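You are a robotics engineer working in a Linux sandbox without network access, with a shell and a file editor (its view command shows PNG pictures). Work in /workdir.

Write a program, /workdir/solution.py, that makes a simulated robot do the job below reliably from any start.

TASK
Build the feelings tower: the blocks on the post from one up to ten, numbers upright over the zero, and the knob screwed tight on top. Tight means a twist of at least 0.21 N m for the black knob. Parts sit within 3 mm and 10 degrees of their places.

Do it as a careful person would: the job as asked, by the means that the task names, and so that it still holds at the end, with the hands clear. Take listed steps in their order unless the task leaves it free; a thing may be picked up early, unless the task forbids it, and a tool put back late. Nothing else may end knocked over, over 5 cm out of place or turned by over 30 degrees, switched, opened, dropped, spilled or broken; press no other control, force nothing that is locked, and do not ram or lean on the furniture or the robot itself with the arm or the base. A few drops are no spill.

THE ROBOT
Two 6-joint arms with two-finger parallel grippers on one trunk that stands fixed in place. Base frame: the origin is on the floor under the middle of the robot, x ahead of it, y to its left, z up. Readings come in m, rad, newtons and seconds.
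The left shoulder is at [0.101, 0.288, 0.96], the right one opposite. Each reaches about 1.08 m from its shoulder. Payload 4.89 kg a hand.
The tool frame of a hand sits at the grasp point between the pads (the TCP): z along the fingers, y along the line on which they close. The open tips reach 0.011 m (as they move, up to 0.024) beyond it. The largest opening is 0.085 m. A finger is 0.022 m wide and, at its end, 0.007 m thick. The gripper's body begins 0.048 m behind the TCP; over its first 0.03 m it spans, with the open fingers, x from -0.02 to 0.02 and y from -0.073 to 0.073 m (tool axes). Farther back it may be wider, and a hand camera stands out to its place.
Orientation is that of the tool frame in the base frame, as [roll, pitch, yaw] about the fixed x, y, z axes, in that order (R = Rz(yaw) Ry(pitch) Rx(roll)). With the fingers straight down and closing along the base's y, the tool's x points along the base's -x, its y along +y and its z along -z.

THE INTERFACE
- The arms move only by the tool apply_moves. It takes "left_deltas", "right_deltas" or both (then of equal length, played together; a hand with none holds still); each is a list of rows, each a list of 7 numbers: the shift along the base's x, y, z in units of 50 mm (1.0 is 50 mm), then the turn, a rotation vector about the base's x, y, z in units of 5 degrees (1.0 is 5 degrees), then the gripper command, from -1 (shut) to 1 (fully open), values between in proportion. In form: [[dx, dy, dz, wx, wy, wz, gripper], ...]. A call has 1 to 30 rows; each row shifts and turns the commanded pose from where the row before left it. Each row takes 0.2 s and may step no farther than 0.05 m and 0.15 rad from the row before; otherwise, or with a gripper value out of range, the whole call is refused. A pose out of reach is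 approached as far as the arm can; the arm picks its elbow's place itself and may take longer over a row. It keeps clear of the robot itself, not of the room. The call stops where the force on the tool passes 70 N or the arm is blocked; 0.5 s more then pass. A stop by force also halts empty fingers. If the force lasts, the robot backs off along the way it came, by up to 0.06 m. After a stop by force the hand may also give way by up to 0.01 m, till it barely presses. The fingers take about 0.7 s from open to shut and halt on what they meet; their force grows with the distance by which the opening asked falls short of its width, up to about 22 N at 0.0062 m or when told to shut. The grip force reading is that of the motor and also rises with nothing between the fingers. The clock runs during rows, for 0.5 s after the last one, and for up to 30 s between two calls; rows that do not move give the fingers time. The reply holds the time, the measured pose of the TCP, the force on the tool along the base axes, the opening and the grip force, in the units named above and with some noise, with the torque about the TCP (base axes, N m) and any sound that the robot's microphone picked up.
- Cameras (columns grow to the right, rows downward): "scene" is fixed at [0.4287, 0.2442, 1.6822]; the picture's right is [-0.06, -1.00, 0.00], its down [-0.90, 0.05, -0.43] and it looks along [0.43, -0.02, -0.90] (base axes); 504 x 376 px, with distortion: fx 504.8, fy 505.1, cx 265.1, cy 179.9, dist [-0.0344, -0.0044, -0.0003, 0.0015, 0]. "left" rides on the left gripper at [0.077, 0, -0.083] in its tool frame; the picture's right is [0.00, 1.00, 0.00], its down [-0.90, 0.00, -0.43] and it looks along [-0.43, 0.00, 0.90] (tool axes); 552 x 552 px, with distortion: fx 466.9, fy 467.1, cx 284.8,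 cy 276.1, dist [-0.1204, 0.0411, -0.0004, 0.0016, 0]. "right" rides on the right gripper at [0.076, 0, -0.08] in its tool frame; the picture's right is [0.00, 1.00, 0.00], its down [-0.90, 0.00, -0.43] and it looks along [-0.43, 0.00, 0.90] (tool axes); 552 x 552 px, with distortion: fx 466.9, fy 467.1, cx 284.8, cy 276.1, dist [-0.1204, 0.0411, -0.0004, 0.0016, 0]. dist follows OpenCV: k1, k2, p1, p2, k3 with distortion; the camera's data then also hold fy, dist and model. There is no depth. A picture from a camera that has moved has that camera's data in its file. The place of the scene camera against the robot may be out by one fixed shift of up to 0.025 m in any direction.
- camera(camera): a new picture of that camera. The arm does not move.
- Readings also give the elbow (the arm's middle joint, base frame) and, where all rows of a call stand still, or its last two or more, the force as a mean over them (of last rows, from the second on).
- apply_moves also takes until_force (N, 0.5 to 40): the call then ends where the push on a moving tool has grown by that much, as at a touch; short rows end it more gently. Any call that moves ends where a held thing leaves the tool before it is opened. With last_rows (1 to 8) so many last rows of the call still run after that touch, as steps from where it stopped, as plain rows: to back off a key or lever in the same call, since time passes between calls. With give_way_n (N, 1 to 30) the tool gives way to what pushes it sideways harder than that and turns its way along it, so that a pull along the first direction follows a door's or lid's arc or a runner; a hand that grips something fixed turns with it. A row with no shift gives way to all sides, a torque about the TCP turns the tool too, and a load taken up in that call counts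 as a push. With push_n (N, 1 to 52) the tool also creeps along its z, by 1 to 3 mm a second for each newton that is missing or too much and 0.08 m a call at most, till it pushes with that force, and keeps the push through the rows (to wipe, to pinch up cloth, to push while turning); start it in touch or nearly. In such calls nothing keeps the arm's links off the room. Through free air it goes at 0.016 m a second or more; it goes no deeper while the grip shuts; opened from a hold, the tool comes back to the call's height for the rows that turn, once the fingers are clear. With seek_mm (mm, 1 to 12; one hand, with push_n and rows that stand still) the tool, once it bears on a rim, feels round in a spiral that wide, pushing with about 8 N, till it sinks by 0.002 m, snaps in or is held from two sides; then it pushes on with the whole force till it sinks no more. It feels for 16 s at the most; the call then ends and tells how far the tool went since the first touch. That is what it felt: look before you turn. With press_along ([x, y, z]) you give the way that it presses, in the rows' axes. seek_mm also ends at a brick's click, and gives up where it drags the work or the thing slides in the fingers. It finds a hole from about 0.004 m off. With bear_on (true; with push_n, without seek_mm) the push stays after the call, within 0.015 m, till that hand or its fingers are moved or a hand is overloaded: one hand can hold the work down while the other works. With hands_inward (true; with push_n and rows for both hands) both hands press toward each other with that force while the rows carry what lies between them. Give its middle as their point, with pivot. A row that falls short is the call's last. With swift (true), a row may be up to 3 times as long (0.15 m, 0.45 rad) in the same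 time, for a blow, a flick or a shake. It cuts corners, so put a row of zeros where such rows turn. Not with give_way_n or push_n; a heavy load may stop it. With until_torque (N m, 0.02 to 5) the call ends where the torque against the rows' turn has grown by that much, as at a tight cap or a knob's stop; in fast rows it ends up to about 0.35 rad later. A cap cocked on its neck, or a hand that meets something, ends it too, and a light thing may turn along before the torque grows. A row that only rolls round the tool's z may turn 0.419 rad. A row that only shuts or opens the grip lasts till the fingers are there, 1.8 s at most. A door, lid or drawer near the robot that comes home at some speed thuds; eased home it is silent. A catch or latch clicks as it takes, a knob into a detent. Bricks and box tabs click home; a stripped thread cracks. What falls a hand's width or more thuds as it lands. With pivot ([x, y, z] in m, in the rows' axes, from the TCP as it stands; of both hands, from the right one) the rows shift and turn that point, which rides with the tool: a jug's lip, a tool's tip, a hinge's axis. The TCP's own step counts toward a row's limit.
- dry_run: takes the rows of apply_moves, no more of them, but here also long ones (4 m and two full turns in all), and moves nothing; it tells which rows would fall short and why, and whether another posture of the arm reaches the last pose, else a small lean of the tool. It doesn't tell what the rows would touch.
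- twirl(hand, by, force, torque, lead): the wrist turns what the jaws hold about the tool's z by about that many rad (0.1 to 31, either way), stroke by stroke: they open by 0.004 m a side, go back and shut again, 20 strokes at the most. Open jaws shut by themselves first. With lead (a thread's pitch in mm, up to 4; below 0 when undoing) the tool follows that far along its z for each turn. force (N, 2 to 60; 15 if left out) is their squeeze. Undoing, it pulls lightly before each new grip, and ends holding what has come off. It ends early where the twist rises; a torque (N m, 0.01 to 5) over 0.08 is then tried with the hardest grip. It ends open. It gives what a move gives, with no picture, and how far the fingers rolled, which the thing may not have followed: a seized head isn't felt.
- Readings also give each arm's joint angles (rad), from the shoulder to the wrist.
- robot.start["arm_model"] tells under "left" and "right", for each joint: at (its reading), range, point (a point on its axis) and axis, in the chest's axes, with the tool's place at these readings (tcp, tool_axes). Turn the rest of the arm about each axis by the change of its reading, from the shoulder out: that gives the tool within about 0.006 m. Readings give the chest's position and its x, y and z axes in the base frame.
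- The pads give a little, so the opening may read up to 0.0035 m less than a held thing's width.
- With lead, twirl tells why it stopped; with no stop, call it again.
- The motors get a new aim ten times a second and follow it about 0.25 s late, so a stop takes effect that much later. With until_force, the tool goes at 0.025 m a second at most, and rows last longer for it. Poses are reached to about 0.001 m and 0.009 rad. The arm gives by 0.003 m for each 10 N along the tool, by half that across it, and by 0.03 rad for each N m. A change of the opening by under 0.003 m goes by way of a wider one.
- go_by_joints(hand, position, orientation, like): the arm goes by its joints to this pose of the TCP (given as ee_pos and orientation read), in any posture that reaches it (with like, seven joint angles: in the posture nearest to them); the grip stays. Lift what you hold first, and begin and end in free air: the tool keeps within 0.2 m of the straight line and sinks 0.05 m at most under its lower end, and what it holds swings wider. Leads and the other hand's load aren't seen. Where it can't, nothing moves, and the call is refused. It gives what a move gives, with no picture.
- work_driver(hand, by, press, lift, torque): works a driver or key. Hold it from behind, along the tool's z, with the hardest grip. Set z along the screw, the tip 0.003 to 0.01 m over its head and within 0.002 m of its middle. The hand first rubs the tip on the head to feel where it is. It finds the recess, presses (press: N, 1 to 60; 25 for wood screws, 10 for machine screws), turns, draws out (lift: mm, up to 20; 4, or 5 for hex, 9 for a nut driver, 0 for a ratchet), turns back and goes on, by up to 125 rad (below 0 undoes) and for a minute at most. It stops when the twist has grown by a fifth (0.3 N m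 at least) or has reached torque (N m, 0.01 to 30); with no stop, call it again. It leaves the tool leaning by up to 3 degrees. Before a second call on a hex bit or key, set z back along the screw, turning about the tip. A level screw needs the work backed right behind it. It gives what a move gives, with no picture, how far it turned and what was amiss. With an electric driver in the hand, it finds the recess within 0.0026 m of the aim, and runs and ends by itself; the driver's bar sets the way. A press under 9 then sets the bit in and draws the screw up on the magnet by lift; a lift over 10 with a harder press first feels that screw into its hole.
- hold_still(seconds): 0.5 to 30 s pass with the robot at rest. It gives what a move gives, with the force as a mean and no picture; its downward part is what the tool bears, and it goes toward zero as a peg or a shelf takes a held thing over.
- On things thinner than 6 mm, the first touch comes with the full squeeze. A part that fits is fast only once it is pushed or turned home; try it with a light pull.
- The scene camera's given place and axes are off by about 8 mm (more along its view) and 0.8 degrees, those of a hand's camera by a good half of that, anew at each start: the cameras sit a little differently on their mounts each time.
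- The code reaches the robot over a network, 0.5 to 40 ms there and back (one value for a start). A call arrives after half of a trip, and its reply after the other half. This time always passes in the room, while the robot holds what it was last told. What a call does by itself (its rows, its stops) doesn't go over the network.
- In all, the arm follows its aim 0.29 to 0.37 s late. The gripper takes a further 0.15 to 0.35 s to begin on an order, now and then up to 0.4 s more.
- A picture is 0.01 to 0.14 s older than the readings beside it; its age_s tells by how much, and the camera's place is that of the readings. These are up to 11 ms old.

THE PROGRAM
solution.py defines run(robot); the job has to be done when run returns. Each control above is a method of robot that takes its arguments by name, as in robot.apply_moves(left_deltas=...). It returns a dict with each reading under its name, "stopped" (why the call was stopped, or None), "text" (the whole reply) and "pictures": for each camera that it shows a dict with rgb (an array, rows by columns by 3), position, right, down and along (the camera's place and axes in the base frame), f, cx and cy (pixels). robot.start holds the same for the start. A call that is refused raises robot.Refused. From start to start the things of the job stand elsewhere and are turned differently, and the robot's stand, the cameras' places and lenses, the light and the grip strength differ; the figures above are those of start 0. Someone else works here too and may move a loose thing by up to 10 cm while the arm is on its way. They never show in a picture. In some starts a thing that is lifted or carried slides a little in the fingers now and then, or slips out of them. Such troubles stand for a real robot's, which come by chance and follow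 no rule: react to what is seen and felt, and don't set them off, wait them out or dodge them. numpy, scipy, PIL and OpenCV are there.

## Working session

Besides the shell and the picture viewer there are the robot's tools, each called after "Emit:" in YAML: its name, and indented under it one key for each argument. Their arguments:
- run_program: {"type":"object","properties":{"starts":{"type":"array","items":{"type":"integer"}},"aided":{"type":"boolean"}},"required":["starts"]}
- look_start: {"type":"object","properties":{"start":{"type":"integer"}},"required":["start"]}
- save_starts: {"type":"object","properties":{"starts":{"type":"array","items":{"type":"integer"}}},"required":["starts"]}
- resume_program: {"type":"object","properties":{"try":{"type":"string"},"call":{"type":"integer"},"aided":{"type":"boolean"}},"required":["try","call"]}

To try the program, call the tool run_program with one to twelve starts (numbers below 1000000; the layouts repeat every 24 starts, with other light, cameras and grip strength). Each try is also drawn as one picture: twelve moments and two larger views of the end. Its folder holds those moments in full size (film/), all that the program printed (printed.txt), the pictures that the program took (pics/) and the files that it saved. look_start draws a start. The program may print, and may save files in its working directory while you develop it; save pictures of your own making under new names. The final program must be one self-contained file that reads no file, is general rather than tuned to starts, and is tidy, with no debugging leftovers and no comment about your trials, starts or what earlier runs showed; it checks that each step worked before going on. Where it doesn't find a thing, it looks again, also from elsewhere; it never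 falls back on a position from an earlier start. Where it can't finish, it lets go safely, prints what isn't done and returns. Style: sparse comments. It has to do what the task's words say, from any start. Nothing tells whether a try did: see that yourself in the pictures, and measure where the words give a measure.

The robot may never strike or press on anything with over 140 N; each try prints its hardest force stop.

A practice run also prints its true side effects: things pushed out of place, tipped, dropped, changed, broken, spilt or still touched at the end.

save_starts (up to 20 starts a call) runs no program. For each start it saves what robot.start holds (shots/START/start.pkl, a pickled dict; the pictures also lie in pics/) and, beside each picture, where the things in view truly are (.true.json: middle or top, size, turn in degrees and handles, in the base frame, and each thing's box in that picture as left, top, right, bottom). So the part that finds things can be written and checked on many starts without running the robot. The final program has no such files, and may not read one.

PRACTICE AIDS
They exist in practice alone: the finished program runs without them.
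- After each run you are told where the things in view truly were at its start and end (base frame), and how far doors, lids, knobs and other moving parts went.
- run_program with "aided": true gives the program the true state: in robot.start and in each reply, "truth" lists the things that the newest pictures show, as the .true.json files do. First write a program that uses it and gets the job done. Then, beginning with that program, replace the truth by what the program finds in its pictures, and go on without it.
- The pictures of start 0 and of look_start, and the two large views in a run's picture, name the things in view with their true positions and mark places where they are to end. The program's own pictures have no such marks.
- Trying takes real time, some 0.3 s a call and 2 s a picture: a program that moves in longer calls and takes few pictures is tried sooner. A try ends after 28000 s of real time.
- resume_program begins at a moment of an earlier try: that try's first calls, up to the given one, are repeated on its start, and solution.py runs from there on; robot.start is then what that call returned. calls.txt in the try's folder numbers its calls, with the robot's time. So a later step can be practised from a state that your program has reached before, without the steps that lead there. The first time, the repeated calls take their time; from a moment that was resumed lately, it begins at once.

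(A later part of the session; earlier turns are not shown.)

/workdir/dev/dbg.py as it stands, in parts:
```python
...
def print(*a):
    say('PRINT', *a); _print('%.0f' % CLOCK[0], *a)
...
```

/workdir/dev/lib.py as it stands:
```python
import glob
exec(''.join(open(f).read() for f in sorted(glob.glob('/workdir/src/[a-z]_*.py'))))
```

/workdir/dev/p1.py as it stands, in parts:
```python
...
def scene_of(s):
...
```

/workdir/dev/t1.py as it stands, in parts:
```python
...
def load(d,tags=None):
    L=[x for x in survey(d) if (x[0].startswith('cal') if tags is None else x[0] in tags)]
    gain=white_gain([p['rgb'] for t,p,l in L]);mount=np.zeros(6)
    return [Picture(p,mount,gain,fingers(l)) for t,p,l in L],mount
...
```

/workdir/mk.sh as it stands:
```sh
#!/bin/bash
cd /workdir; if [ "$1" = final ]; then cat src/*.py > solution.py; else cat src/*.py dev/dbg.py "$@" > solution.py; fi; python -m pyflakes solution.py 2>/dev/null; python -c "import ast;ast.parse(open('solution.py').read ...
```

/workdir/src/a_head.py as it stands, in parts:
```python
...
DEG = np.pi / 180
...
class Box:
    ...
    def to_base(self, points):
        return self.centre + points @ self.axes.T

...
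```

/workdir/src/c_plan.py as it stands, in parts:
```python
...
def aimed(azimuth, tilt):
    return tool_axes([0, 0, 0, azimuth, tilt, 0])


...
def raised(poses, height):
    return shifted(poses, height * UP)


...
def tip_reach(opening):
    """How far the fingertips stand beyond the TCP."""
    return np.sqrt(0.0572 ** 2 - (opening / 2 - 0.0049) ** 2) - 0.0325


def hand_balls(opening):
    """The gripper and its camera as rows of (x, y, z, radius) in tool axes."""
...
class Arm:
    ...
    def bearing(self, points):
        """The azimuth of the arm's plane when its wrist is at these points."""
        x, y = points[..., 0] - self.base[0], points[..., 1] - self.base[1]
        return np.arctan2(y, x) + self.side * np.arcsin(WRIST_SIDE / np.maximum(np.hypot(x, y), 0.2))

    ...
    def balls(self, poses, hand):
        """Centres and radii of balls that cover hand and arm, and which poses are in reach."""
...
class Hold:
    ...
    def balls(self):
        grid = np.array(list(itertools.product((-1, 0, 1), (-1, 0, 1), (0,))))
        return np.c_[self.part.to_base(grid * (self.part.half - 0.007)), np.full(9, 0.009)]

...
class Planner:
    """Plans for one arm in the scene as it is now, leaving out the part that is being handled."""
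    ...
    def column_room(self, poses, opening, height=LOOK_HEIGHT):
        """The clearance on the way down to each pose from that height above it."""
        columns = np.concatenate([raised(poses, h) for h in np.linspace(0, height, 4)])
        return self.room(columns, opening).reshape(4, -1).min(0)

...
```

```bash
cd /workdir; ls dev runs runs/* | head -120; cat dev/dbg.py; cat dev/p1.py; cat dev/p7.py; cat dev/p9.py
```

```text
dev:
base.py
cal.pkl
dbg.py
e1.py
e2.py
e3.py
k1.py
k2.py
k3.py
k4.py
lg.py
lib.py
m1.py
m2.py
m3.py
m4.py
m5.py
mont.py
p1.py
p2.py
p3.py
p4.py
p5.py
p6.py
p7.py
p8.py
p9.py
rp.py
s1.py
sheets.pkl
t1.py
t2.py
t3.py
t4.py
t5.py
t6.py
t7.py
t8.py
tr.py
viz.py
w1.py
w2.py

runs:
002_start1
004_start0
005_start0
006_start1
006_start10
006_start11
006_start12
006_start15
006_start16
006_start18
006_start19
006_start2
006_start21
006_start23
006_start4
007_start13
007_start16
008_start27
008_start28
008_start37
008_start45

runs/002_start1:
pics

runs/004_start0:
calls.txt
film
film.png
log.pkl
pics
printed.txt
solution.py

runs/005_start0:
calls.txt
film
film.png
log.pkl
pics
printed.txt
solution.py

runs/006_start1:
calls.txt
film
film.png
log.pkl
pics
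printed.txt
solution.py

runs/006_start10:
calls.txt
film
film.png
log.pkl
pics
printed.txt
solution.py

runs/006_start11:
calls.txt
film
film.png
log.pkl
pics
printed.txt
solution.py

runs/006_start12:
calls.txt
film
film.png
log.pkl


# ---- development wrapper: records every call and prints a trace
import pickle, time, traceback, functools
TRACE = []
def say(*a):
    line = '%6.1f ' % CLOCK[0] + ' '.join(str(x) for x in a)
    TRACE.append(line)
CLOCK = [0.0]
def fmt(x):
    if isinstance(x, Part): return '%s%s yaw %.0f up %.2f' % (x.name, (x.centre * 1e3).round(1).tolist(), x.yaw / DEG, x.axes[2, 2])
    if isinstance(x, np.ndarray) and x.shape == (6,): return '(%s|%s)' % (' '.join('%.1f' % v for v in x[:3] * 1e3), ' '.join('%.1f' % v for v in x[3:] / DEG))
    if isinstance(x, Picture): return 'pic%d' % x.number
    if isinstance(x, Hold): return 'hold%s' % (x.part.centre * 1e3).round(1).tolist()
    if isinstance(x, (tuple, list)): return '[' + ' '.join(fmt(y) for y in x[:6]) + ']'
    if isinstance(x, np.ndarray): return str(x.round(3).tolist()) if x.size < 7 else 'array'
    if isinstance(x, float): return '%.4g' % x
    return 'fn' if callable(x) else str(x)
DEPTH = [0]
def traced(cls, name, after=None, before=False):
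    f = getattr(cls, name)
    @functools.wraps(f)
    def g(self, *a, **k):
        if before: say(' ' * DEPTH[0] + '> ' + name, *map(fmt, a))
        DEPTH[0] += 1; t0 = time.process_time()
        try: r = f(self, *a, **k)
        finally: DEPTH[0] -= 1
        if not before: say(' ' * DEPTH[0] + name, *map(fmt, a), '->', fmt(r), after(self, *a) if after else '', '' if time.process_time() - t0 < 2 else 'cpu%.0f' % (time.process_time() - t0))
        return r
    setattr(cls, name, g)
for n in ('pick', 'drag', 'lay_down', 'thread', 'screw', 'search', 'hold_stand', 'survey'):
    traced(Job, n, before=True)
traced(Job, 'detect'); traced(Job, 'seated', lambda j, *a: fmt(LASTFIT[1]) + ' share %.2f' % LASTFIT[0]); traced(Job, 'twirl', lambda j, *a: fmt(j.hand.pose) + ' rolled %s' % j.hand.reply.get('fingers rolled'))
traced(Job, 'confirm', lambda j, n, p: fmt(j.known(n)) + ' share %.2f' % LASTFIT[0])
traced(Job, 'inspect', lambda j: fmt(j.hand.hold) + ' ' + fmt(j.hand.hold.placed(j.hand.pose)) + ' share %.2f' % LASTFIT[0])
traced(Hand, 'feel', lambda h, *a: fmt(h.pose) + ' F %s' % h.read('force').tolist()); traced(Hand, 'force'); traced(Hand, 'grip', lambda h, *a: h.width)
traced(Planner, 'best_grasp'); traced(Planner, 'dragging'); traced(Planner, 'route')
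LASTFIT = [0.0, None]
_fit = fit
def fit(*a, **k):
    r = _fit(*a, **k); LASTFIT[:] = r[0], a[0]; return r
_read = read_print
def read_print(part, *a):
    r = _read(part, *a); say(' ' * DEPTH[0] + 'print', fmt(part), 'lead %.2f' % r); return r
_init = Picture.__init__
def _numbered(self, data, *a, **k):
    _init(self, data, *a, **k); self.number = data.get('number', -1)
Picture.__init__ = _numbered
class Recorder:
    def __init__(self, robot):
        self.robot, self.start, self.Refused = robot, robot.start, robot.Refused
        self.log = [('start', {}, self.slim(robot.start))]
    def slim(self, o):
        o = dict(o)
        if o.get('pictures'): o['pictures'] = {c: {k: v for k, v in p.items() if k != 'rgb'} for c, p in o['pictures'].items()}
        return o
    def __getattr__(self, name):
        def call(**k):
            o = getattr(self.robot, name)(**k)
            for p in (o.get('pictures') or {}).values(): p['number'] = len(self.log)
            self.log.append((name, k, self.slim(o))); CLOCK[0] = o.get('time_s', CLOCK[0])
            odd = [x for x in o if not x.startswith(('left_', 'right_', 'chest', 'stopped', 'stops so', 'hardest')) and 'joints allow' not in x and x not in ('taken', 'text', 'time_s', 'pictures', 'truth', 'fingers rolled', 'strokes')]
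            if odd: say('!! call', len(self.log) - 1, [(x, o[x]) for x in odd])
            if o.get('stopped') and 'as much as was asked' not in o['stopped']: say('!! call', len(self.log) - 1, o['stopped'])
            return o
        return call
_job_init = Job.__init__
JOBS = []
def _keep(self, robot):
    _job_init(self, robot); JOBS.append(self)
Job.__init__ = _keep
_run, _print = run, print
def print(*a):
    say('PRINT', *a); _print('%.0f' % CLOCK[0], *a)
def run(robot, save=True):
    r = Recorder(robot); t0 = time.process_time()
    try: _run(r)
    except Exception:
        say(traceback.format_exc()); _print(traceback.format_exc()[-500:])
        if not save: raise
    finally:
        s = JOBS[-1].scene
        say('room', s.wall, s.speaker and s.speaker.centre.round(3), s.sheet and s.sheet.to_base(np.array([-.098, 0, -.14])).round(3), 'table', s.table, (JOBS[-1].mount * 1e3).round(1))
        _print('calls', len(r.log), 'cpu %.0f' % (time.process_time() - t0), 'odd', sum('!!' in x for x in TRACE))
        if save:
            pickle.dump(r.log, open('log.pkl', 'wb')); open('trace.txt', 'w').write('\n'.join(TRACE) + '\n')
import sys;sys.path.insert(0,'dev')
from lib import *; from tr import *; import time,pickle
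OFF=dict(enumerate([0,.05,0,.05,.05,.05,0,.05,.05,.05,0,.05,0,.1,.05,.05,.15,.05,.05,.05,0,.05,.05,.15]))
def scene_of(s):
    T=truth(s);sc=Scene();o=OFF[s]
    for n,t in T.items():
        p=Part(n);p=p.at([*t['centre'][:2],.73+p.rise()],yawed(t['yaw']*DEG))
        if n=='stand': sc.stand=p
        else: sc.loose[n]=p
    sc.wall=.568+o;sc.speaker=Box([.857,-.083+o,.73+.0625],np.eye(3),SPEAKER_SIZE)
    c,ax=pickle.load(open('/workdir/dev/sheets.pkl','rb'))[s];sc.sheet=Box(c+[.003,0,0],ax,(.2,.46,.34))
    return sc
if __name__=='__main__':
  for s in map(int,sys.argv[1:]) if sys.argv[1:] else range(24):
    sc=scene_of(s);st=pickle.load(open(f'shots/{s}/start.pkl','rb'));arm=Arm(st,'left');out=[];t0=time.time()
    cur=np.array([.7,.2,1.05,0,0,0]);nv=0
    def go(goal,op,hold=None):
        global cur,nv
        r=P.route(cur,goal,op,hold)
        if r is None: out.append('NOROUTE')
        else: nv+=len(r)-1
        cur=goal
    for n in list(range(1,11))+['knob']:
        for k in range(7):
            P=Planner(sc,arm,n);part=sc.loose[n];g=P.best_grasp(part)
            if not g:
                d=P.dragging(part)
                if not d: out.append(f'{n}:NOGRASP');break
                go(raised(d[0],.03),d[1]);cur=shifted(cur,d[2]);part.centre=part.centre+d[2];out.append('DRAG(%s|%.0f|%s)'%(' '.join('%.0f'%v for v in d[0][3:]/DEG),d[1]*1e3,(d[2][:2]*100).round().astype(int)));continue
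            pose,hold=g;go(raised(pose,LOOK_HEIGHT),hold.opening);del sc.loose[n];m=P.mounting(hold)
            if m:
                go(stood_back(m[1]),hold.width,hold);cur=withdrawn(m[0]);out.append(f'{n}');break
            l=P.laying([hold],part.centre)
            go(raised(l[1],LOOK_HEIGHT),hold.width,hold);sc.loose[n]=hold.placed(l[1]);out.append(f'[{pose[3]/DEG:.0f}/{pose[4]/DEG:.0f} {np.linalg.norm(sc.loose[n].centre-part.centre)*100:.0f}cm]')
        sc.loose.pop(n,None)
        if n!='knob': sc.stacked=n
    print(s,'t%.1f'%(time.time()-t0),'vias',nv,' '.join(out),flush=True)
def why(P,pose,op,n=1):
    c,r,ok=P.arm.balls(pose[None],hand_balls(op));c=c[0];out=[]
    for i,(b,m) in enumerate(P.scene.obstacles(n)):
        d=b.distance(c)-r-m
        if d.min()<.006: out.append((getattr(b,'name',None) or (b.half*2).round(2).tolist(),int(d.argmin()),round(d.min()*1e3)))
    return out
from p1 import *
def rough(P,part,lim,lift,op=FINGER_ROOM):
    rng=np.random.default_rng(0);best=[]
    for az in P.azimuths(part):
        t=rng.uniform(-1,1,(400,5));width=Hold(part,part.centre,aimed(az,0)).width
        for spread in (.3,.2,.1,.05,0):
            v=t*lim;poses=np.c_[np.zeros((len(t),3)),az+v[:,0],v[:,1],v[:,2]];A=tool_axes(poses)
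            opening=min(width+op+.022*np.sin(lim[0]),WIDEST)
            tips=np.array([(x,y,tip_reach(width)) for x in(-.011,.011) for y in(-width/2-.004,width/2+.004)])@A.transpose(0,2,1)
            poses[:,:3]=part.centre+v[:,3:4]*heading(az)-tips.mean(1)
            poses[:,2]=P.scene.table+.002+(v[:,4]+lim[4])-tips[...,2].min(1)
            poses=P.arm.unwound(poses);room=np.minimum(P.room(poses,opening),np.minimum(P.room(raised(poses,lift),opening),P.room(raised(poses,lift/2),opening)))
            val=room.clip(max=.006)-.0005*np.abs(t).sum(1);o=np.argsort(-val)[:12]
            t=np.vstack([t[o],(t[o].repeat(10,0)+rng.normal(0,spread,(120,5))).clip(-1,1)])
        best.append((round(room[o[0]]*1e3,1),(v[o[0]]/[DEG,DEG,DEG,1e-3,1e-3]).round().tolist(),round(poses[o[0],3]/DEG)))
    return max(best)
for s in map(int,sys.argv[1:]):
    sc=scene_of(s);arm=Arm(pickle.load(open(f'shots/{s}/start.pkl','rb')),'left')
    for n in list(range(1,11)):
        P=Planner(sc,arm,n);part=sc.loose[n]
        if not P.grasps(part,OTHER_TILTS):
            print(s,n,part.centre.round(3),round(part.yaw/DEG))
            for name,lim,lift in (('plain',[0,60,0,0,0],.03),('slide',[0,60,0,8,1.5],.03),('az20',[20,60,0,8,1.5],.03),('az20 lean10',[20,60,10,8,1.5],.03),('az30 lean12',[30,60,12,8,1.5],.03)):
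                print('    ',name,rough(P,part,np.array(lim)*[DEG,DEG,DEG,1e-3,1e-3],lift),flush=True)
        del sc.loose[n];sc.stacked=n
from p1 import *
def search(f,dims,n=6000,groups=6):
    rng=np.random.default_rng(0);t=rng.uniform(-1,1,(n,dims));v=f(t)[0];res=[]
    for g in range(groups):
        i=v.argmax();cur=t[i:i+1];v[np.linalg.norm(t[:,:3]-cur[0,:3],axis=1)<.4]=-9
        for spread in (.2,.15,.1,.07,.05,.03,.02):
            c=np.vstack([cur,(cur[rng.integers(len(cur),size=120)]+rng.normal(0,spread,(120,dims))*[.5,1,1,3,3,3][:dims]).clip(-1,1)]);val,poses=f(c);o=np.argsort(-val)[:6];cur=c[o]
        res.append((val[o[0]],poses[o[0]],cur[0]))
    return sorted(res,key=lambda r:-r[0])
s=int(sys.argv[1]);hand=sys.argv[2]
sc=scene_of(s);arm=Arm(pickle.load(open(f'shots/{s}/start.pkl','rb')),hand);P=Planner(sc,arm,1);Q=Planner(sc,arm);part=sc.loose[1]
for mode in ('top','side'):
  for op in (0,WIDEST):
    u=heading(100*DEG);L=.03;w=np.cross(UP,u);smax=(-(part.to_base(part.shape)-part.centre)@u).max()
    corners=np.array([(x,y,tip_reach(op)) for x in(-.009,.009) for y in(-op/2-.004,op/2+.004)])
    def f(t):
        poses=np.c_[np.zeros((len(t),3)),t[:,:3]*[163*DEG,62*DEG,50*DEG]];poses[:,3]+=arm.bearing(part.centre)
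        tips=corners@tool_axes(poses).transpose(0,2,1);low=tips[np.arange(len(t)),tips[...,2].argmin(1)]
        if mode=='top': at=part.centre+.007*UP+.014*(t[:,3:4]*u+t[:,4:5]*w);go=np.tile(L*u,(len(t),1))
        else: back=smax+.016+.012*t[:,3:4];at=part.centre+.002*UP-back*u+.012*t[:,4:5]*w;go=(back-smax+L-.008)*u
        poses[:,:3]=at-low;r=(P if mode=='top' else Q).room(poses,op);k=np.argsort(-r)[:300];r2=np.full(len(t),-2.)
        e=poses[k].copy();e[:,:3]+=go[k]
        r2[k]=np.min([r[k],P.room(e,op),P.room((e+poses[k])/2,op),P.room(raised(poses[k],.015),op),P.room(raised(e,.015),op)],0)
        return r2,poses
    for val,pose,t in search(f,5)[:3]: print(hand,mode,op,round(val*1e3,1),(pose[3:]/DEG).round(),t[3:].round(1),why(P,pose,op),flush=True)
```

View /workdir/start0/pics/000_scene.png

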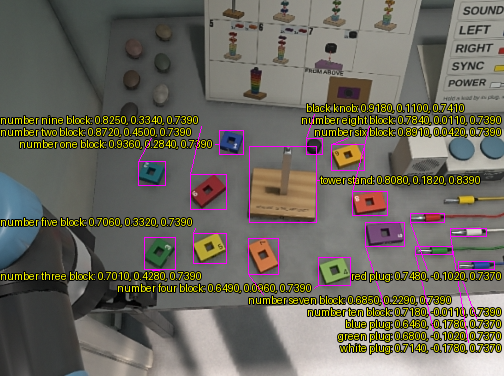

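```bash
cd /workdir; cat dev/lib.py; ./mk.sh; export OMP_NUM_THREADS=1; (python dev/p1.py 0 1 2 3 4 5 6 7 8 9 10 11 > /tmp/a.txt 2>&1 &  python dev/p1.py 12 13 14 15 16 17 18 19 20 21 22 23 > /tmp/b.txt 2>&1; wait); cat /tmp/a.txt /tmp/b.txt
```

```text
import glob
exec(''.join(open(f).read() for f in sorted(glob.glob('/workdir/src/[a-z]_*.py'))))
0 t8.0 vias 29 1 [70/40 6cm] 2 3 4 5 [17/31 16cm] 6 7 [6/8 4cm] 8 [39/0 1cm] 9 10 knob
1 t7.8 vias 20 1 [-1/0 1cm] 2 [77/40 6cm] 3 4 [-105/-8 2cm] 5 [-84/8 0cm] 6 7 [5/0 2cm] 8 9 10 knob
2 t15.2 vias 22 DRAG(81 -37 -0|0|[-4 -1]) [65/0 4cm] 1 [-19/0 3cm] 2 [-10/0 1cm] 3 4 [-64/-16 1cm] 5 [30/0 2cm] 6 7 8 9 [-10/0 1cm] 10 knob
3 t26.8 vias 33 [-59/-8 0cm] 1 [31/0 2cm] 2 3 4 5 [-41/31 13cm] 6 7 [68/0 1cm] 8 [13/0 1cm] 9 10 [61/24 9cm] knob
4 t21.2 vias 32 1:NOGRASP [-22/-16 1cm] 2 [14/0 1cm] 3 4 5 6 7 [5/24 1cm] 8 9 10 knob
5 t8.6 vias 21 [-57/16 1cm] 1 [76/31 5cm] 2 [6/0 1cm] 3 [16/0 6cm] 4 [39/0 1cm] 5 6 [-91/0 3cm] 7 [-3/31 20cm] 8 [97/8 1cm] 9 10 knob
6 t5.3 vias 18 [-16/0 1cm] 1 [39/0 2cm] 2 [-6/0 1cm] 3 4 [-21/0 1cm] 5 [5/8 2cm] 6 [73/31 1cm] 7 [-0/0 3cm] 8 [77/31 1cm] 9 10 knob
7 t13.3 vias 25 DRAG(145 -44 9|0|[-2  3]) [9/31 2cm] 1 2 3 4 [-76/0 1cm] 5 6 7 8 [98/16 2cm] 9 10 knob
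8 t19.4 vias 35 DRAG(-66 13 16|85|[2 3]) [-79/8 5cm] 1 [52/-8 3cm] 2 [1/0 1cm] 3 4 [-16/0 3cm] 5 [-8/0 4cm] 6 [4/0 1cm] 7 [-34/8 1cm] 8 [-4/0 2cm] 9 10 [-14/24 7cm] knob
9 t7.8 vias 27 [-66/40 3cm] 1 [74/-8 11cm] 2 3 4 [96/24 1cm] 5 [-8/40 25cm] 6 7 8 9 10 knob
10 t15.2 vias 25 DRAG(95 -48 0|0|[-3  5]) [-43/0 16cm] 1 2 3 4 5 [35/-8 6cm] 6 [20/0 0cm] 7 8 [45/0 0cm] 9 10 knob
11 t10.1 vias 35 [-55/16 7cm] 1 [9/0 2cm] 2 3 [-16/31 5cm] 4 [96/40 2cm] 5 [-21/40 22cm] 6 [-6/0 1cm] 7 [-19/0 3cm] 8 [-50/-40 1cm] 9 10 knob
12 t11.8 vias 35 1 [45/-8 1cm] 2 [-28/0 2cm] 3 [11/0 4cm] 4 [-25/-16 1cm] 5 [-7/31 23cm] 6 [-23/-8 2cm] 7 [11/0 1cm] 8 [-38/0 1cm] 9 [-36/0 1cm] 10 knob
13 t17.9 vias 15 [-18/0 1cm] 1 2 [22/0 1cm] 3 [-79/0 0cm] 4 5 6 [40/0 0cm] 7 8 9 10 [47/8 6cm] knob
14 t8.5 vias 37 1 2 3 [-26/-8 0cm] 4 [-4/-16 1cm] 5 [-25/-8 1cm] 6 7 [49/0 2cm] 8 [-1/50 2cm] 9 10 knob
15 t10.3 vias 20 DRAG(-11 39 -4|85|[-1  4]) [-48/31 19cm] 1 [-75/-8 1cm] 2 3 4 5 6 [-111/-50 30cm] 7 [30/0 2cm] 8 [-16/0 1cm] 9 10 knob
16 t9.1 vias 30 1 2 3 4 5 [-102/16 1cm] 6 7 8 [82/24 1cm] 9 10 [20/16 5cm] knob
17 t12.5 vias 22 1 [5/0 3cm] 2 3 4 5 DRAG(95 -48 -0|0|[-2  3]) [43/-8 6cm] 6 7 8 9 10 knob
18 t31.4 vias 25 DRAG(-135 -13 -42|0|[0 4]) 1 2 [49/0 1cm] 3 4 [34/31 1cm] 5 [-35/16 6cm] 6 7 8 9 10 [67/40 12cm] knob
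19 t19.4 vias 18 [-70/16 11cm] 1 2 3 4 5 [-16/24 27cm] 6 7 [-0/0 1cm] 8 [-127/-24 12cm] 9 10 [-32/-8 6cm] knob
20 t24.1 vias 22 [-87/0 1cm] 1 [86/40 8cm] 2 [-13/-8 3cm] 3 [13/-8 0cm] 4 5 6 [29/40 1cm] 7 8 [-90/-8 2cm] 9 10 [56/31 11cm] knob
21 t4.7 vias 21 1 [23/0 1cm] 2 [39/8 6cm] 3 [-29/0 0cm] 4 5 6 7 [-39/24 9cm] 8 9 10 knob
22 t6.2 vias 32 [-18/40 6cm] 1 2 3 4 5 [46/-8 3cm] 6 [-68/-40 0cm] 7 8 9 10 knob
23 t15.2 vias 22 1 2 3 4 5 6 7 [-46/24 2cm] 8 9 10 [88/24 7cm] knob
```

```bash
cd /workdir; cat runs/008_start28/printed.txt | head -40; grep -v "print \|route" runs/008_start28/trace.txt | head -120
```

```text
294 Trying again: block 1 lies otherwise than thought
911 The tower is built and the knob is tight.
calls 382 cpu 134 odd 6
   0.0 > survey
  21.8  detect knob [pic3 pic5 pic7 pic9 pic11 pic13] -> knob[901.0, 204.7, 741.3] yaw 1 up 1.00  cpu4
  21.8 > pick 1
  21.8  best_grasp 1[940.7, -20.0, 739.5] yaw 15 up 1.00 -> None  
  21.8  > drag 1[940.7, -20.0, 739.5] yaw 15 up 1.00
  21.8   dragging 1[940.7, -20.0, 739.5] yaw 15 up 1.00 -> [(927.4 2.5 765.9|-133.4 -3.8 -50.0) 0 [-0.012, 0.022, 0.0]]  cpu21
  60.1   feel (927.4 2.5 760.9|-133.4 -3.8 -50.0) 3 -> True (927.4 3.1 788.0|-134.0 -3.9 -51.0) F [-0.5, 0.8, -0.1] 
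  63.1 > pick 1
  63.1  > search 1
  63.1   detect 1 [pic21] -> None  
  63.1   detect 1 [pic21] -> None  
  63.1   detect 1 [pic21] -> None  
  68.5   detect 1 [pic23] -> 1[941.3, -20.4, 739.5] yaw 105 up 1.00  
  68.5   detect 1 [pic21 pic23] -> 1[941.5, -20.7, 739.5] yaw 104 up 1.00  
  68.5  best_grasp 1[941.5, -20.7, 739.5] yaw 14 up 1.00 -> None  
  68.5  > drag 1[941.5, -20.7, 739.5] yaw 14 up 1.00
  68.5   dragging 1[941.5, -20.7, 739.5] yaw 14 up 1.00 -> [(928.3 1.8 765.7|-133.6 -2.8 -50.0) 0 [-0.01, 0.017, 0.0]]  cpu19
  99.0   feel (928.3 1.8 760.7|-133.6 -2.8 -50.0) 3 -> True (927.6 2.8 788.9|-133.7 -2.2 -50.0) F [1.8, 3.8, -1.6] 
 101.9 > pick 1
 101.9  > search 1
 101.9   detect 1 [pic31] -> None  
 101.9   detect 1 [pic31] -> None  
 101.9   detect 1 [pic31] -> None  
 107.0   detect 1 [pic33] -> 1[940.7, -20.1, 739.5] yaw 14 up 1.00  
 107.0   detect 1 [pic31 pic33] -> 1[940.3, -20.3, 739.5] yaw 14 up 1.00  
 107.0  best_grasp 1[940.3, -20.3, 739.5] yaw 14 up 1.00 -> None  
 107.0  > drag 1[940.3, -20.3, 739.5] yaw 14 up 1.00
 107.0   dragging 1[940.3, -20.3, 739.5] yaw 14 up 1.00 -> [(935.3 -0.6 766.7|38.7 -52.6 39.8) 0 [-0.013, 0.048, 0.0]]  cpu21
 141.0 !! call 37 [('the left forearm leant on something, up to 7 N', '')]
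 141.0   feel (935.3 -0.6 761.7|38.7 -52.6 39.8) 3 -> True (935.1 -0.5 768.8|39.0 -52.9 39.4) F [-0.2, 0.0, 0.6] 
 143.8 !! call 38 [('the left forearm leant on something, up to 4 N', '')]
 144.9 > pick 1
 144.9  > search 1
 144.9   detect 1 [pic40] -> None  
 144.9   detect 1 [pic40] -> None  
 144.9   detect 1 [pic40] -> None  
 150.5   detect 1 [pic42] -> 1[936.9, -8.4, 739.5] yaw 14 up 1.00  
 150.5   detect 1 [pic40 pic42] -> 1[936.9, -8.4, 739.5] yaw 14 up 1.00  
 150.5  best_grasp 1[936.9, -8.4, 739.5] yaw 14 up 1.00 -> None  
 150.5  > drag 1[936.9, -8.4, 739.5] yaw 14 up 1.00
 150.5   dragging 1[936.9, -8.4, 739.5] yaw 14 up 1.00 -> [(889.8 12.1 766.0|92.8 -60.5 -17.0) 0.085 [-0.021, 0.077, 0.0]]  cpu4
 161.0 !! call 44 [('the left forearm leant on something, up to 6 N', '')]
 162.1 !! call 45 [('the left forearm leant on something, up to 6 N', '')]
 165.2 !! call 47 [('the left forearm leant on something, up to 50 N', '')]
 165.2   feel (889.8 12.1 761.0|92.8 -60.5 -17.0) 3 -> True (889.9 10.2 768.3|92.2 -61.0 -16.4) F [-0.1, -1.0, 2.0] 
 170.1 > pick 1
 170.1  > search 1
 170.1   detect 1 [pic50] -> 1[930.7, 10.4, 739.5] yaw 104 up 1.00  
 170.1   detect 1 [pic50] -> 1[930.7, 10.4, 739.5] yaw 104 up 1.00  
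 170.1  best_grasp 1[930.7, 10.4, 739.5] yaw 14 up 1.00 -> None  
 170.1  > drag 1[930.7, 10.4, 739.5] yaw 14 up 1.00
 170.1   dragging 1[930.7, 10.4, 739.5] yaw 14 up 1.00 -> [(884.2 28.1 769.1|99.8 -59.2 -24.5) 0.085 [-0.01, 0.039, 0.0]]  cpu4
 182.1   feel (884.2 28.1 764.1|99.8 -59.2 -24.5) 3 -> True (882.5 28.4 772.3|99.3 -59.1 -23.9) F [-0.7, 0.7, 2.7] 
 185.5 > pick 1
 185.5  > search 1
 185.5   detect 1 [pic58] -> None  
 185.5   detect 1 [pic58] -> None  
 185.5   detect 1 [pic58] -> None  
 192.0   detect 1 [pic60] -> None  
 192.0   detect 1 [pic58 pic60] -> 1[928.1, 21.1, 739.5] yaw 104 up 1.00  
 192.0  best_grasp 1[928.1, 21.1, 739.5] yaw 14 up 1.00 -> None  
 192.0  > drag 1[928.1, 21.1, 739.5] yaw 14 up 1.00
 192.0   dragging 1[928.1, 21.1, 739.5] yaw 14 up 1.00 -> [(917.6 39.7 767.2|-119.1 -6.1 -46.4) 0 [-0.01, 0.039, 0.0]]  cpu5
 209.8   feel (917.6 39.7 762.2|-119.1 -6.1 -46.4) 3 -> True (918.1 41.0 768.6|-119.2 -5.6 -46.3) F [0.2, -0.7, 1.5] 
 213.3 > pick 1
 213.3  > search 1
 213.3   detect 1 [pic68] -> None  
 213.3   detect 1 [pic68] -> None  
 213.3   detect 1 [pic68] -> None  
 217.7   detect 1 [pic70] -> 1[927.4, 30.1, 739.5] yaw 13 up 1.00  
 217.7   detect 1 [pic68 pic70] -> 1[927.4, 30.1, 739.5] yaw 13 up 1.00  
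 217.7  best_grasp 1[927.4, 30.1, 739.5] yaw 13 up 1.00 -> None  
 217.7  > drag 1[927.4, 30.1, 739.5] yaw 13 up 1.00
 217.7   dragging 1[927.4, 30.1, 739.5] yaw 13 up 1.00 -> [(921.0 37.8 770.8|137.2 -43.1 6.8) 0 [-0.069, 0.04, 0.0]]  cpu5
 239.9   feel (921.0 37.8 765.8|137.2 -43.1 6.8) 3 -> True (921.0 38.7 772.1|137.3 -43.6 6.7) F [0.0, -0.3, 1.0] 
 244.8 > pick 1
 244.8  > search 1
 244.8   detect 1 [pic79] -> None  
 244.8   detect 1 [pic79] -> None  
 244.8   detect 1 [pic79] -> None  
 248.8   detect 1 [pic81] -> 1[873.4, 63.7, 739.5] yaw 12 up 1.00  
 248.8   detect 1 [pic79 pic81] -> 1[873.1, 63.8, 739.5] yaw 11 up 1.00  
 248.8  best_grasp 1[873.1, 63.8, 739.5] yaw 11 up 1.00 -> None  
 248.8  > drag 1[873.1, 63.8, 739.5] yaw 11 up 1.00
 248.8   dragging 1[873.1, 63.8, 739.5] yaw 11 up 1.00 -> [(867.5 68.2 771.8|143.0 -36.4 8.1) 0 [0.04, 0.0, 0.0]]  cpu4
 260.9   feel (867.5 68.2 766.8|143.0 -36.4 8.1) 3 -> False (867.0 66.0 768.1|142.7 -36.6 8.2) F [0.3, -0.5, 1.3] 
 264.3 > pick 1
 264.3  > search 1
 264.3   detect 1 [pic88] -> None  
 264.3   detect 1 [pic88] -> None  
 264.3   detect 1 [pic88] -> None  
 268.4   detect 1 [pic90] -> 1[910.9, 63.5, 739.5] yaw 12 up 1.00  
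 268.4   detect 1 [pic88 pic90] -> 1[910.9, 63.5, 739.5] yaw 12 up 1.00  
 268.4  best_grasp 1[910.9, 63.5, 739.5] yaw 12 up 1.00 -> [(907.1 82.2 755.5|101.5 -50.0 0.0) hold[0.0, 0.0, 24.9]]  
 272.9  confirm 1 pic92 -> True 1[910.6, 64.3, 739.5] yaw 12 up 1.00 share 1.00 
 276.3  feel (906.6 82.9 755.5|102.0 -50.0 0.0) 6 -> False (906.4 83.6 755.9|101.9 -49.8 0.2) F [-0.2, -0.3, -0.1] 
 278.5  grip 0 -> None 0.0397 
 279.9  inspect -> True hold[3.8, 0.4, 25.3] 1[910.7, 60.3, 804.6] yaw 12 up 0.86 share 0.80 
 279.9 > thread 1
 279.9  > lay_down
 289.1   feel (689.6 263.1 774.1|-2.0 9.4 0.0) 4 -> True (690.1 264.2 777.4|-1.9 9.4 0.2) F [-0.2, 1.3, 0.7] 
 290.4   grip 0.0561 -> None 0.0562 
 291.7 > pick 1
 291.7  best_grasp 1[690.5, 264.5, 749.5] yaw -92 up -0.00 -> [(675.9 265.0 767.0|-1.8 40.0 0.0) hold[-0.0, -0.0, 22.8]]  
 293.6  confirm 1 pic103 -> False 1[690.5, 264.5, 749.5] yaw -92 up -0.00 share 0.46 
 293.6  detect 1 [pic103] -> 1[706.4, 263.7, 739.5] yaw 88 up 1.00  
 293.6 PRINT Trying again: block 1 lies otherwise than thought
 293.6 > pick 1
 293.6  best_grasp 1[706.4, 263.7, 739.5] yaw -92 up 1.00 -> [(692.6 264.2 757.2|-2.0 38.0 0.0) hold[0.0, -0.0, 22.4]]  
 295.2  confirm 1 pic105 -> True 1[706.9, 263.7, 739.5] yaw -92 up 1.00 share 1.00 
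 298.7  feel (693.1 264.1 757.2|-1.8 38.0 0.0) 6 -> False (693.0 265.4 758.5|-1.5 38.0 -0.1) F [0.6, -1.0, 0.0] 
 302.0  grip 0 -> None 0.04 
 303.4  inspect -> True hold[-0.6, -0.2, 23.1] 1[705.3, 264.4, 797.1] yaw -92 up 1.00 share 0.88 
 303.4 > thread 1
 305.7  inspect -> True hold[-0.5, 0.0, 22.6] 1[706.3, 211.1, 965.8] yaw -94 up 1.00 share 0.88 
 305.7  confirm stand pic113 -> True stand[792.5, 201.8, 748.0] yaw -94 up 1.00 share 1.00 
 307.5  inspect -> True hold[-0.6, -0.2, 22.7] 1[793.2, 199.3, 966.8] yaw -94 up 1.00 share 0.87 
 310.7  feel (778.0 203.0 947.3|-4.2 38.2 0.0) 7 -> True (777.3 202.1 961.1|-4.2 38.4 -0.2) F [0.8, 1.5, -0.4] 
 314.1  inspect -> True hold[-0.7, 0.1, 22.7] 1[700.3, 208.5, 967.5] yaw -94 up 1.00 share 0.87 
 314.1  confirm stand pic120 -> True stand[792.8, 201.7, 748.0] yaw -94 up 1.00 share 1.00 
```

```bash
cd /workdir; cp -r src /tmp/src_008b; grep -v "print \|route" runs/008_start27/trace.txt | tail -42; cat runs/008_start27/calls.txt | tail -22 | cut -c1-200
```

```text
 468.7  confirm stand pic287 -> True stand[807.7, 234.0, 747.6] yaw -90 up 1.00 share 0.99 
 470.5  inspect -> True hold[-0.2, -0.3, 17.1] 10[807.3, 233.9, 965.5] yaw -90 up 1.00 share 0.96 
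 472.9  feel (797.0 234.3 943.8|-0.0 38.2 0.0) 7 -> False (798.9 234.3 945.2|0.0 38.1 0.1) F [-2.2, 0.0, -0.2] 
 474.1  force -> [-2.19, -0.08, 0.12]  
 475.2  feel (798.0 234.3 941.4|-0.0 38.2 0.0) 8 -> False (797.8 233.7 942.8|0.0 38.1 0.0) F [-2.1, 1.8, 0.7] 
 476.4  grip 0.08322 -> None 0.0841 
 477.7  seated 10 pic295 -> True 10[807.7, 234.0, 928.2] yaw -90 up 1.00 share 0.95 
 477.7 > pick knob
 477.7  best_grasp knob[796.5, 496.3, 740.8] yaw -20 up 1.00 -> [(792.8 489.4 758.3|61.4 24.0 0.0) hold[0.0, 0.0, 19.2]]  cpu15
 496.0  confirm knob pic297 -> True knob[796.6, 496.6, 740.8] yaw -13 up 1.00 share 0.84 
 499.1  feel (792.9 489.8 758.3|61.4 24.0 0.0) 6 -> False (792.2 489.6 758.9|61.4 24.1 0.1) F [0.3, 0.1, 0.1] 
 500.4  grip 0 -> None 0.0297 
 501.6  inspect -> True hold[-1.9, -0.2, 22.0] knob[798.9, 497.8, 798.5] yaw -13 up 1.00 share 0.97 
 501.6 > screw
 501.6  > lay_down
 509.0   feel (779.4 420.2 759.1|10.8 24.1 0.0) 4 -> False (778.9 421.2 759.1|10.3 24.3 -0.4) F [0.6, 0.0, 2.5] 
 510.2   grip 0.0456 -> None 0.0457 
 511.5 > pick knob
 511.5  best_grasp knob[789.5, 423.1, 740.8] yaw -64 up 1.00 -> [(789.5 423.1 759.2|10.8 0.0 0.0) hold[0.0, 0.0, 18.3]]  
 514.2  confirm knob pic308 -> True knob[786.7, 422.9, 740.8] yaw -52 up 1.00 share 0.74 
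 517.3  feel (786.7 422.9 759.2|10.8 0.0 0.0) 6 -> False (787.4 423.7 759.3|10.7 0.2 -0.0) F [0.5, -0.4, 0.1] 
 518.8  grip 0 -> None 0.0298 
 520.0  inspect -> True hold[0.1, -0.1, 19.1] knob[786.3, 424.1, 800.2] yaw -52 up 1.00 share 0.92 
 520.0 > screw
 523.2  inspect -> True hold[-0.1, 0.0, 19.2] knob[778.7, 233.9, 967.2] yaw -67 up 1.00 share 0.85 
 523.2  confirm stand pic315 -> True stand[808.0, 234.1, 747.6] yaw -90 up 1.00 share 0.92 
 524.4  inspect -> True hold[0.1, -0.0, 19.1] knob[806.7, 232.9, 968.6] yaw -67 up 1.00 share 0.71 
 529.0  feel (808.1 234.1 967.2|-3.9 0.2 0.0) 3 -> True (807.7 234.4 974.4|-3.7 0.4 0.1) F [0.0, -0.3, 0.6] 
 582.0  twirl 12.57 ->  (807.5 234.5 972.0|-3.7 0.4 0.7) rolled 12.566 
 582.0  seated knob pic323 -> False knob[808.0, 234.1, 950.1] yaw -90 up 1.00 share 0.28 
 582.0  > hold_stand
 588.4   feel (763.4 187.6 778.2|2.2 50.0 0.0) 4 -> True (765.0 188.1 781.7|2.1 50.0 0.1) F [0.7, -0.7, 1.4] 
 656.5  twirl 15.71 ->  (806.9 234.5 971.6|-3.7 0.4 0.9) rolled 15.708 
 656.5  seated knob pic328 -> True knob[808.0, 234.1, 949.0] yaw -90 up 1.00 share 0.50 
 707.5 !! call 329 the twist at the wrist rose to the torque asked for
 707.5  twirl 15.71 -> the twist at the wrist rose to the torque asked for (807.6 235.1 970.5|-23.5 0.6 0.6) rolled 9.268 
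 707.5  seated knob pic330 -> False knob[808.0, 234.1, 944.5] yaw -90 up 1.00 share 0.43 
 713.9  seated knob pic334 -> False knob[808.0, 234.1, 943.1] yaw -90 up 1.00 share 0.40 
 716.1 seated knob pic336 -> False knob[808.0, 234.1, 945.1] yaw -90 up 1.00 share 0.31 
 718.3 seated knob pic338 -> False knob[808.0, 234.1, 948.2] yaw -90 up 1.00 share 0.28 
 718.3 PRINT The tower is built and the knob is tight.
 718.3 room 0.6175 [ 0.858 -0.038  0.792] [1.016 0.12  0.729] table 0.7300724334254033 [ 1.1 -2.3  2.3 -2.3  4.2 -6.7]
317 524.4 s camera
318 525.5 s apply_moves
319 526.6 s apply_moves
320 527.6 s apply_moves
321 529.0 s apply_moves
322 582.0 s twirl
323 582.0 s camera
324 586.7 s apply_moves
325 588.4 s apply_moves
326 590.7 s apply_moves
327 656.5 s twirl
328 656.5 s camera
329 707.5 s twirl
330 707.5 s camera
331 708.6 s apply_moves
332 712.9 s apply_moves
333 713.9 s apply_moves
334 713.9 s camera
335 716.1 s apply_moves
336 716.1 s camera
337 718.3 s apply_moves
338 718.3 s camera
```

```bash
cd /workdir; for r in runs/006_* runs/008_*; do echo $r $(grep -c . $r/printed.txt) "$(grep -h 'Trying\|slipp\|Stopped\|No way' $r/printed.txt | cut -c1-70 | tr '\n' ';')"; done; grep -h "feel.* 7 -> " runs/008*/trace.txt | cut -c1-140 | head -60
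```

```text
runs/006_start1 1 
runs/006_start10 1 
runs/006_start11 1 
runs/006_start12 1 
runs/006_start15 1 
runs/006_start16 1 
runs/006_start18 1 
runs/006_start19 1 
runs/006_start2 1 
runs/006_start21 1 
runs/006_start23 1 
runs/006_start4 1 
runs/008_start27 3 347 Trying again: the fingers did not close on block 8;
runs/008_start28 3 294 Trying again: block 1 lies otherwise than thought;
runs/008_start37 2 
runs/008_start45 2 
  82.2  feel (794.5 233.3 948.7|0.2 38.1 0.0) 7 -> False (794.2 232.2 949.4|0.3 38.3 -0.3) F [1.5, 2.1, 0.7] 
 123.0  feel (796.2 233.3 947.2|0.2 35.1 0.0) 7 -> True (796.6 233.4 959.9|0.2 35.0 0.4) F [-2.3, -0.5, 2.4] 
 133.4  feel (796.1 233.7 945.3|0.2 35.1 0.0) 7 -> False (795.1 234.0 943.6|-0.3 35.1 -0.4) F [1.8, 0.0, 0.4] 
 164.2  feel (794.4 233.4 947.3|0.1 37.8 0.0) 7 -> False (794.7 233.5 946.8|0.2 37.6 0.0) F [-1.1, -0.1, 1.3] 
 193.0  feel (794.6 233.6 947.7|0.1 37.8 0.0) 7 -> True (793.5 235.5 959.5|0.1 38.0 0.1) F [2.7, -2.1, -1.4] 
 201.1  feel (795.3 233.7 947.7|0.3 37.8 0.0) 7 -> False (795.3 235.0 948.4|-0.1 37.7 0.1) F [-2.5, -2.8, 2.4] 
 236.2  feel (795.1 234.4 946.0|-0.4 38.3 0.0) 7 -> False (796.0 233.9 946.8|-0.1 38.4 0.2) F [-2.7, 2.3, 0.9] 
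 283.1  feel (795.6 234.1 946.9|0.0 38.4 0.0) 7 -> True (796.3 234.1 959.0|0.2 38.3 0.2) F [-1.9, 1.5, -0.2] 
 293.6  feel (795.5 234.3 946.4|-0.2 38.4 0.0) 7 -> False (795.1 233.7 946.7|-0.8 38.5 -0.5) F [-0.5, 0.0, 0.0] 
 324.6  feel (795.0 234.0 944.5|-0.3 38.3 0.0) 7 -> False (793.6 233.9 944.7|-0.6 38.0 -0.0) F [1.6, 0.9, 0.6] 
 400.5  feel (807.8 218.5 945.2|90.1 43.0 0.0) 7 -> False (808.1 219.5 946.1|90.0 43.0 -0.2) F [-1.0, -0.9, 0.0] 
 451.4  feel (807.5 219.4 948.6|89.8 37.9 0.0) 7 -> False (807.0 219.2 948.4|90.2 37.9 0.0) F [0.0, -0.6, 0.3] 
 472.9  feel (797.0 234.3 943.8|-0.0 38.2 0.0) 7 -> False (798.9 234.3 945.2|0.0 38.1 0.1) F [-2.2, 0.0, -0.2] 
 310.7  feel (778.0 203.0 947.3|-4.2 38.2 0.0) 7 -> True (777.3 202.1 961.1|-4.2 38.4 -0.2) F [0.8, 1.5, -0.4] 
 322.0  feel (778.0 202.8 948.4|-4.0 38.2 0.0) 7 -> False (778.3 203.8 949.6|-3.9 38.1 0.4) F [-0.6, -2.3, 0.5] 
 364.8  feel (793.1 215.0 948.6|-93.3 34.5 0.0) 7 -> False (792.8 214.2 947.4|-93.2 34.4 -0.0) F [0.4, -0.1, -0.7] 
 421.5  feel (792.1 189.0 949.8|86.4 34.6 0.0) 7 -> True (792.2 188.9 962.3|86.5 34.8 0.1) F [-1.8, 0.8, -1.3] 
 430.4  feel (791.9 188.7 949.2|86.5 34.5 0.0) 7 -> False (792.1 189.8 949.7|86.6 34.8 0.0) F [-1.0, -0.1, -0.8] 
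 464.2  feel (779.4 202.3 946.5|-4.1 38.4 0.0) 7 -> False (779.5 203.5 946.8|-4.0 38.3 0.2) F [-0.1, 0.9, 0.4] 
 496.7  feel (791.3 186.9 948.5|86.0 38.0 0.0) 7 -> False (792.2 187.0 948.6|85.4 37.8 -0.6) F [-1.3, 0.2, 0.1] 
 537.3  feel (781.2 202.5 948.3|-3.6 35.2 0.0) 7 -> False (781.6 202.1 947.7|-3.9 35.1 -0.2) F [0.3, 0.8, -0.2] 
 568.2  feel (792.0 187.2 951.0|86.6 37.9 0.0) 7 -> False (791.1 187.9 951.8|86.3 37.6 0.0) F [1.6, 0.0, 0.7] 
 622.5  feel (792.5 214.9 948.6|-93.4 34.7 0.0) 7 -> True (792.4 214.8 961.0|-93.5 34.8 -0.6) F [1.5, -1.1, 0.1] 
 631.2  feel (793.0 215.1 947.9|-93.3 34.8 0.0) 7 -> False (792.8 215.0 948.1|-93.6 34.7 -0.3) F [-0.2, -2.6, 0.6] 
 662.2  feel (782.9 202.4 944.6|-3.9 35.2 0.0) 7 -> False (782.0 202.6 943.5|-3.8 35.2 -0.1) F [2.4, 0.6, 0.0] 
 690.3  feel (781.8 202.1 945.1|-4.2 38.5 0.0) 7 -> False (782.0 201.8 944.5|-4.2 38.7 -0.4) F [0.1, 0.2, 0.5] 
 100.3  feel (845.4 298.2 948.5|-67.6 35.0 0.0) 7 -> False (844.7 298.6 948.5|-67.2 34.7 0.4) F [-0.5, -0.7, -0.4] 
 135.2  feel (837.7 281.7 947.6|22.8 37.6 0.0) 7 -> False (837.0 281.5 947.7|22.9 37.5 -0.4) F [-0.1, 0.7, -0.2] 
 166.6  feel (845.6 298.2 948.8|-67.2 34.8 0.0) 7 -> False (844.9 297.7 949.6|-67.5 34.4 -0.3) F [1.1, 1.2, 0.9] 
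 216.4  feel (839.0 281.5 947.8|23.1 38.0 0.0) 7 -> False (838.9 282.4 948.2|22.9 37.6 -0.0) F [-1.2, -1.1, 0.1] 
 247.8  feel (838.8 281.8 945.6|23.0 38.1 0.0) 7 -> False (837.8 281.7 945.9|23.7 38.1 0.5) F [-0.3, -0.6, -0.2] 
 276.3  feel (841.1 282.6 945.8|22.8 35.1 0.0) 7 -> False (840.9 281.6 946.0|23.0 35.0 -0.2) F [-1.0, 2.9, 0.2] 
 309.8  feel (845.1 298.8 949.0|-66.7 34.8 0.0) 7 -> False (845.6 299.2 949.0|-67.1 34.9 0.0) F [-0.6, 0.7, 0.4] 
 339.0  feel (839.6 282.0 944.1|23.0 38.0 0.0) 7 -> False (839.9 281.6 944.2|23.1 37.7 0.1) F [0.0, -0.3, -1.5] 
 364.8  feel (845.1 298.7 948.3|-67.1 34.8 0.0) 7 -> False (845.2 298.6 948.2|-67.5 35.2 -0.1) F [-0.1, 0.3, 1.0] 
 393.5  feel (845.3 297.8 947.1|-66.8 34.9 0.0) 7 -> False (844.7 297.7 946.7|-66.8 35.0 -0.2) F [-0.3, -0.2, -0.5] 
  72.9  feel (895.8 205.4 947.4|-81.8 37.7 0.0) 7 -> False (895.5 206.4 948.1|-81.9 37.8 -0.2) F [0.0, 0.2, 0.2] 
 129.7  feel (884.7 190.4 948.6|8.3 35.2 0.0) 7 -> False (884.3 189.9 949.6|8.4 35.2 0.0) F [0.9, 0.1, -0.1] 
 178.1  feel (881.2 189.9 947.8|8.4 42.9 0.0) 7 -> True (881.5 189.2 961.1|8.1 43.0 -0.0) F [-0.7, 0.0, -0.5] 
 186.5  feel (881.2 189.6 947.3|8.4 43.0 0.0) 7 -> True (880.3 190.5 959.9|8.3 43.1 0.2) F [0.7, -1.7, -0.9] 
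 194.8  feel (880.7 190.0 947.2|8.3 42.9 0.0) 7 -> False (880.4 190.0 947.1|8.3 42.8 -0.3) F [-0.9, 0.5, -0.1] 
 223.7  feel (885.9 190.9 949.7|8.2 34.5 0.0) 7 -> False (886.0 190.7 950.6|8.4 34.5 -0.1) F [-1.0, -0.6, -0.3] 
 251.8  feel (884.0 190.2 948.0|8.4 38.2 0.0) 7 -> False (883.2 189.1 949.0|8.1 38.3 -0.1) F [0.7, 2.3, 1.3] 
 284.0  feel (884.3 190.6 947.5|7.9 38.0 0.0) 7 -> False (884.7 189.9 947.6|8.0 37.9 -0.1) F [-3.0, -0.5, 1.2] 
 320.7  feel (896.4 203.3 944.9|-81.9 34.7 0.0) 7 -> True (897.0 202.6 960.0|-82.0 34.6 -0.2) F [-0.6, 0.7, -0.4] 
 331.6  feel (896.2 203.6 945.4|-81.9 34.7 0.0) 7 -> False (896.3 203.7 946.0|-82.5 34.6 -0.2) F [-2.6, -0.7, 0.2] 
 389.6  feel (896.8 199.6 942.5|-81.9 34.8 0.0) 7 -> False (895.6 201.4 941.6|-81.9 34.8 -0.4) F [0.9, -1.8, 0.4] 
 418.8  feel (882.4 190.0 948.5|8.3 38.1 0.0) 7 -> False (882.3 189.3 949.0|8.3 38.2 -0.4) F [0.9, 2.3, 1.1] 
 448.9  feel (896.4 202.5 942.8|-81.9 37.8 0.0) 7 -> False (896.7 202.5 944.0|-82.0 37.9 0.1) F [-3.5, 2.6, 1.2] 
```

```bash
cd /workdir; cat > dev/p10.py <<'EOF'
from p1 import *
for s in range(24):
    sc=scene_of(s);st=pickle.load(open(f'shots/{s}/start.pkl','rb'));L=Arm(st,'left');R=Arm(st,'right');sc.loose={};sc.stacked=10;out=[]
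    c0=sc.stand.centre.copy()
    for d in ([0,0,0],[0,.05,0],[0,.1,0],[.05,.03,0],[-.1,0,0],[0,-.07,0]):
        sc.stand.centre=c0+d;stand=sc.stand
        pose=np.r_[stand.centre[:2],.972,L.bearing(stand.centre),0,0];c,r,ok=L.balls(pose[None],hand_balls(.04))
        planner=Planner(sc,R,None,(c[0,r>.01],r[r>.01]))
        spots = stand.to_base(np.array([(x, y, stand.half[2]) for x in (-0.046, -0.023, 0, 0.023, 0.046) for y in (-0.033, 0, 0.033)]))
        poses = np.array([(*spot - aimed(azimuth, tilt) @ [0.011, 0, tip_reach(0)], azimuth, tilt, 0)
                          for spot in spots for tilt in np.array([35, 42, 50]) * DEG
                          for azimuth in R.bearing(spot) + np.arange(-40, 41, 10) * DEG])
        rooms = planner.column_room(raised(poses, 0.015), 0.0, 0.02)
        out.append('%5.0f%s'%(rooms.max()*1e3,' ' if ok[0] else 'L'))
    print(s,c0.round(3),round(sc.stand.yaw/DEG),*out)
EOF
OMP_NUM_THREADS=1 python dev/p10.py; ls runs/008_start27; sed -n 1,200p runs/008_start27/printed.txt
```

```text
0 [0.808 0.182 0.747] -97    14     14     14     13     14     14 
1 [0.837 0.175 0.747] -178    14     14     14     14     14     13 
2 [0.806 0.146 0.747] 4    13     14     14     13     14     14 
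3 [0.808 0.234 0.747] -90    14     14     13     14     14     14 
4 [0.793 0.202 0.747] -94    14     14     14     13     14     14 
5 [0.824 0.22  0.747] -80    14     14     13     14     14     14 
6 [0.805 0.16  0.747] -90    14     14     14     14     14     14 
7 [0.809 0.24  0.747] -92    14     14     14     14     14     14 
8 [0.798 0.215 0.747] -87    14     14     14     14     14     14 
9 [0.808 0.203 0.747] -174    13     14     14     13     14     14 
10 [0.788 0.166 0.747] -95    14     14     14     14     14     14 
11 [0.816 0.261 0.747] -142    14     14     14     14     14     14 
12 [0.808 0.198 0.747] 95    14     14     14     14     14     14 
calls.txt
film
film.png
log.pkl
pics
printed.txt
solution.py
trace.txt
347 Trying again: the fingers did not close on block 8
718 The tower is built and the knob is tight.
calls 339 cpu 59 odd 1Traceback (most recent call last):
  File "/workdir/dev/p10.py", line 13, in <module>
    rooms = planner.column_room(raised(poses, 0.015), 0.0, 0.02)
  File "<string>", line 778, in column_room
  File "<string>", line 768, in room
  File "<string>", line 754, in distance
ValueError: cannot reshape array of size 0 into shape (0,54,newaxis,3)
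```

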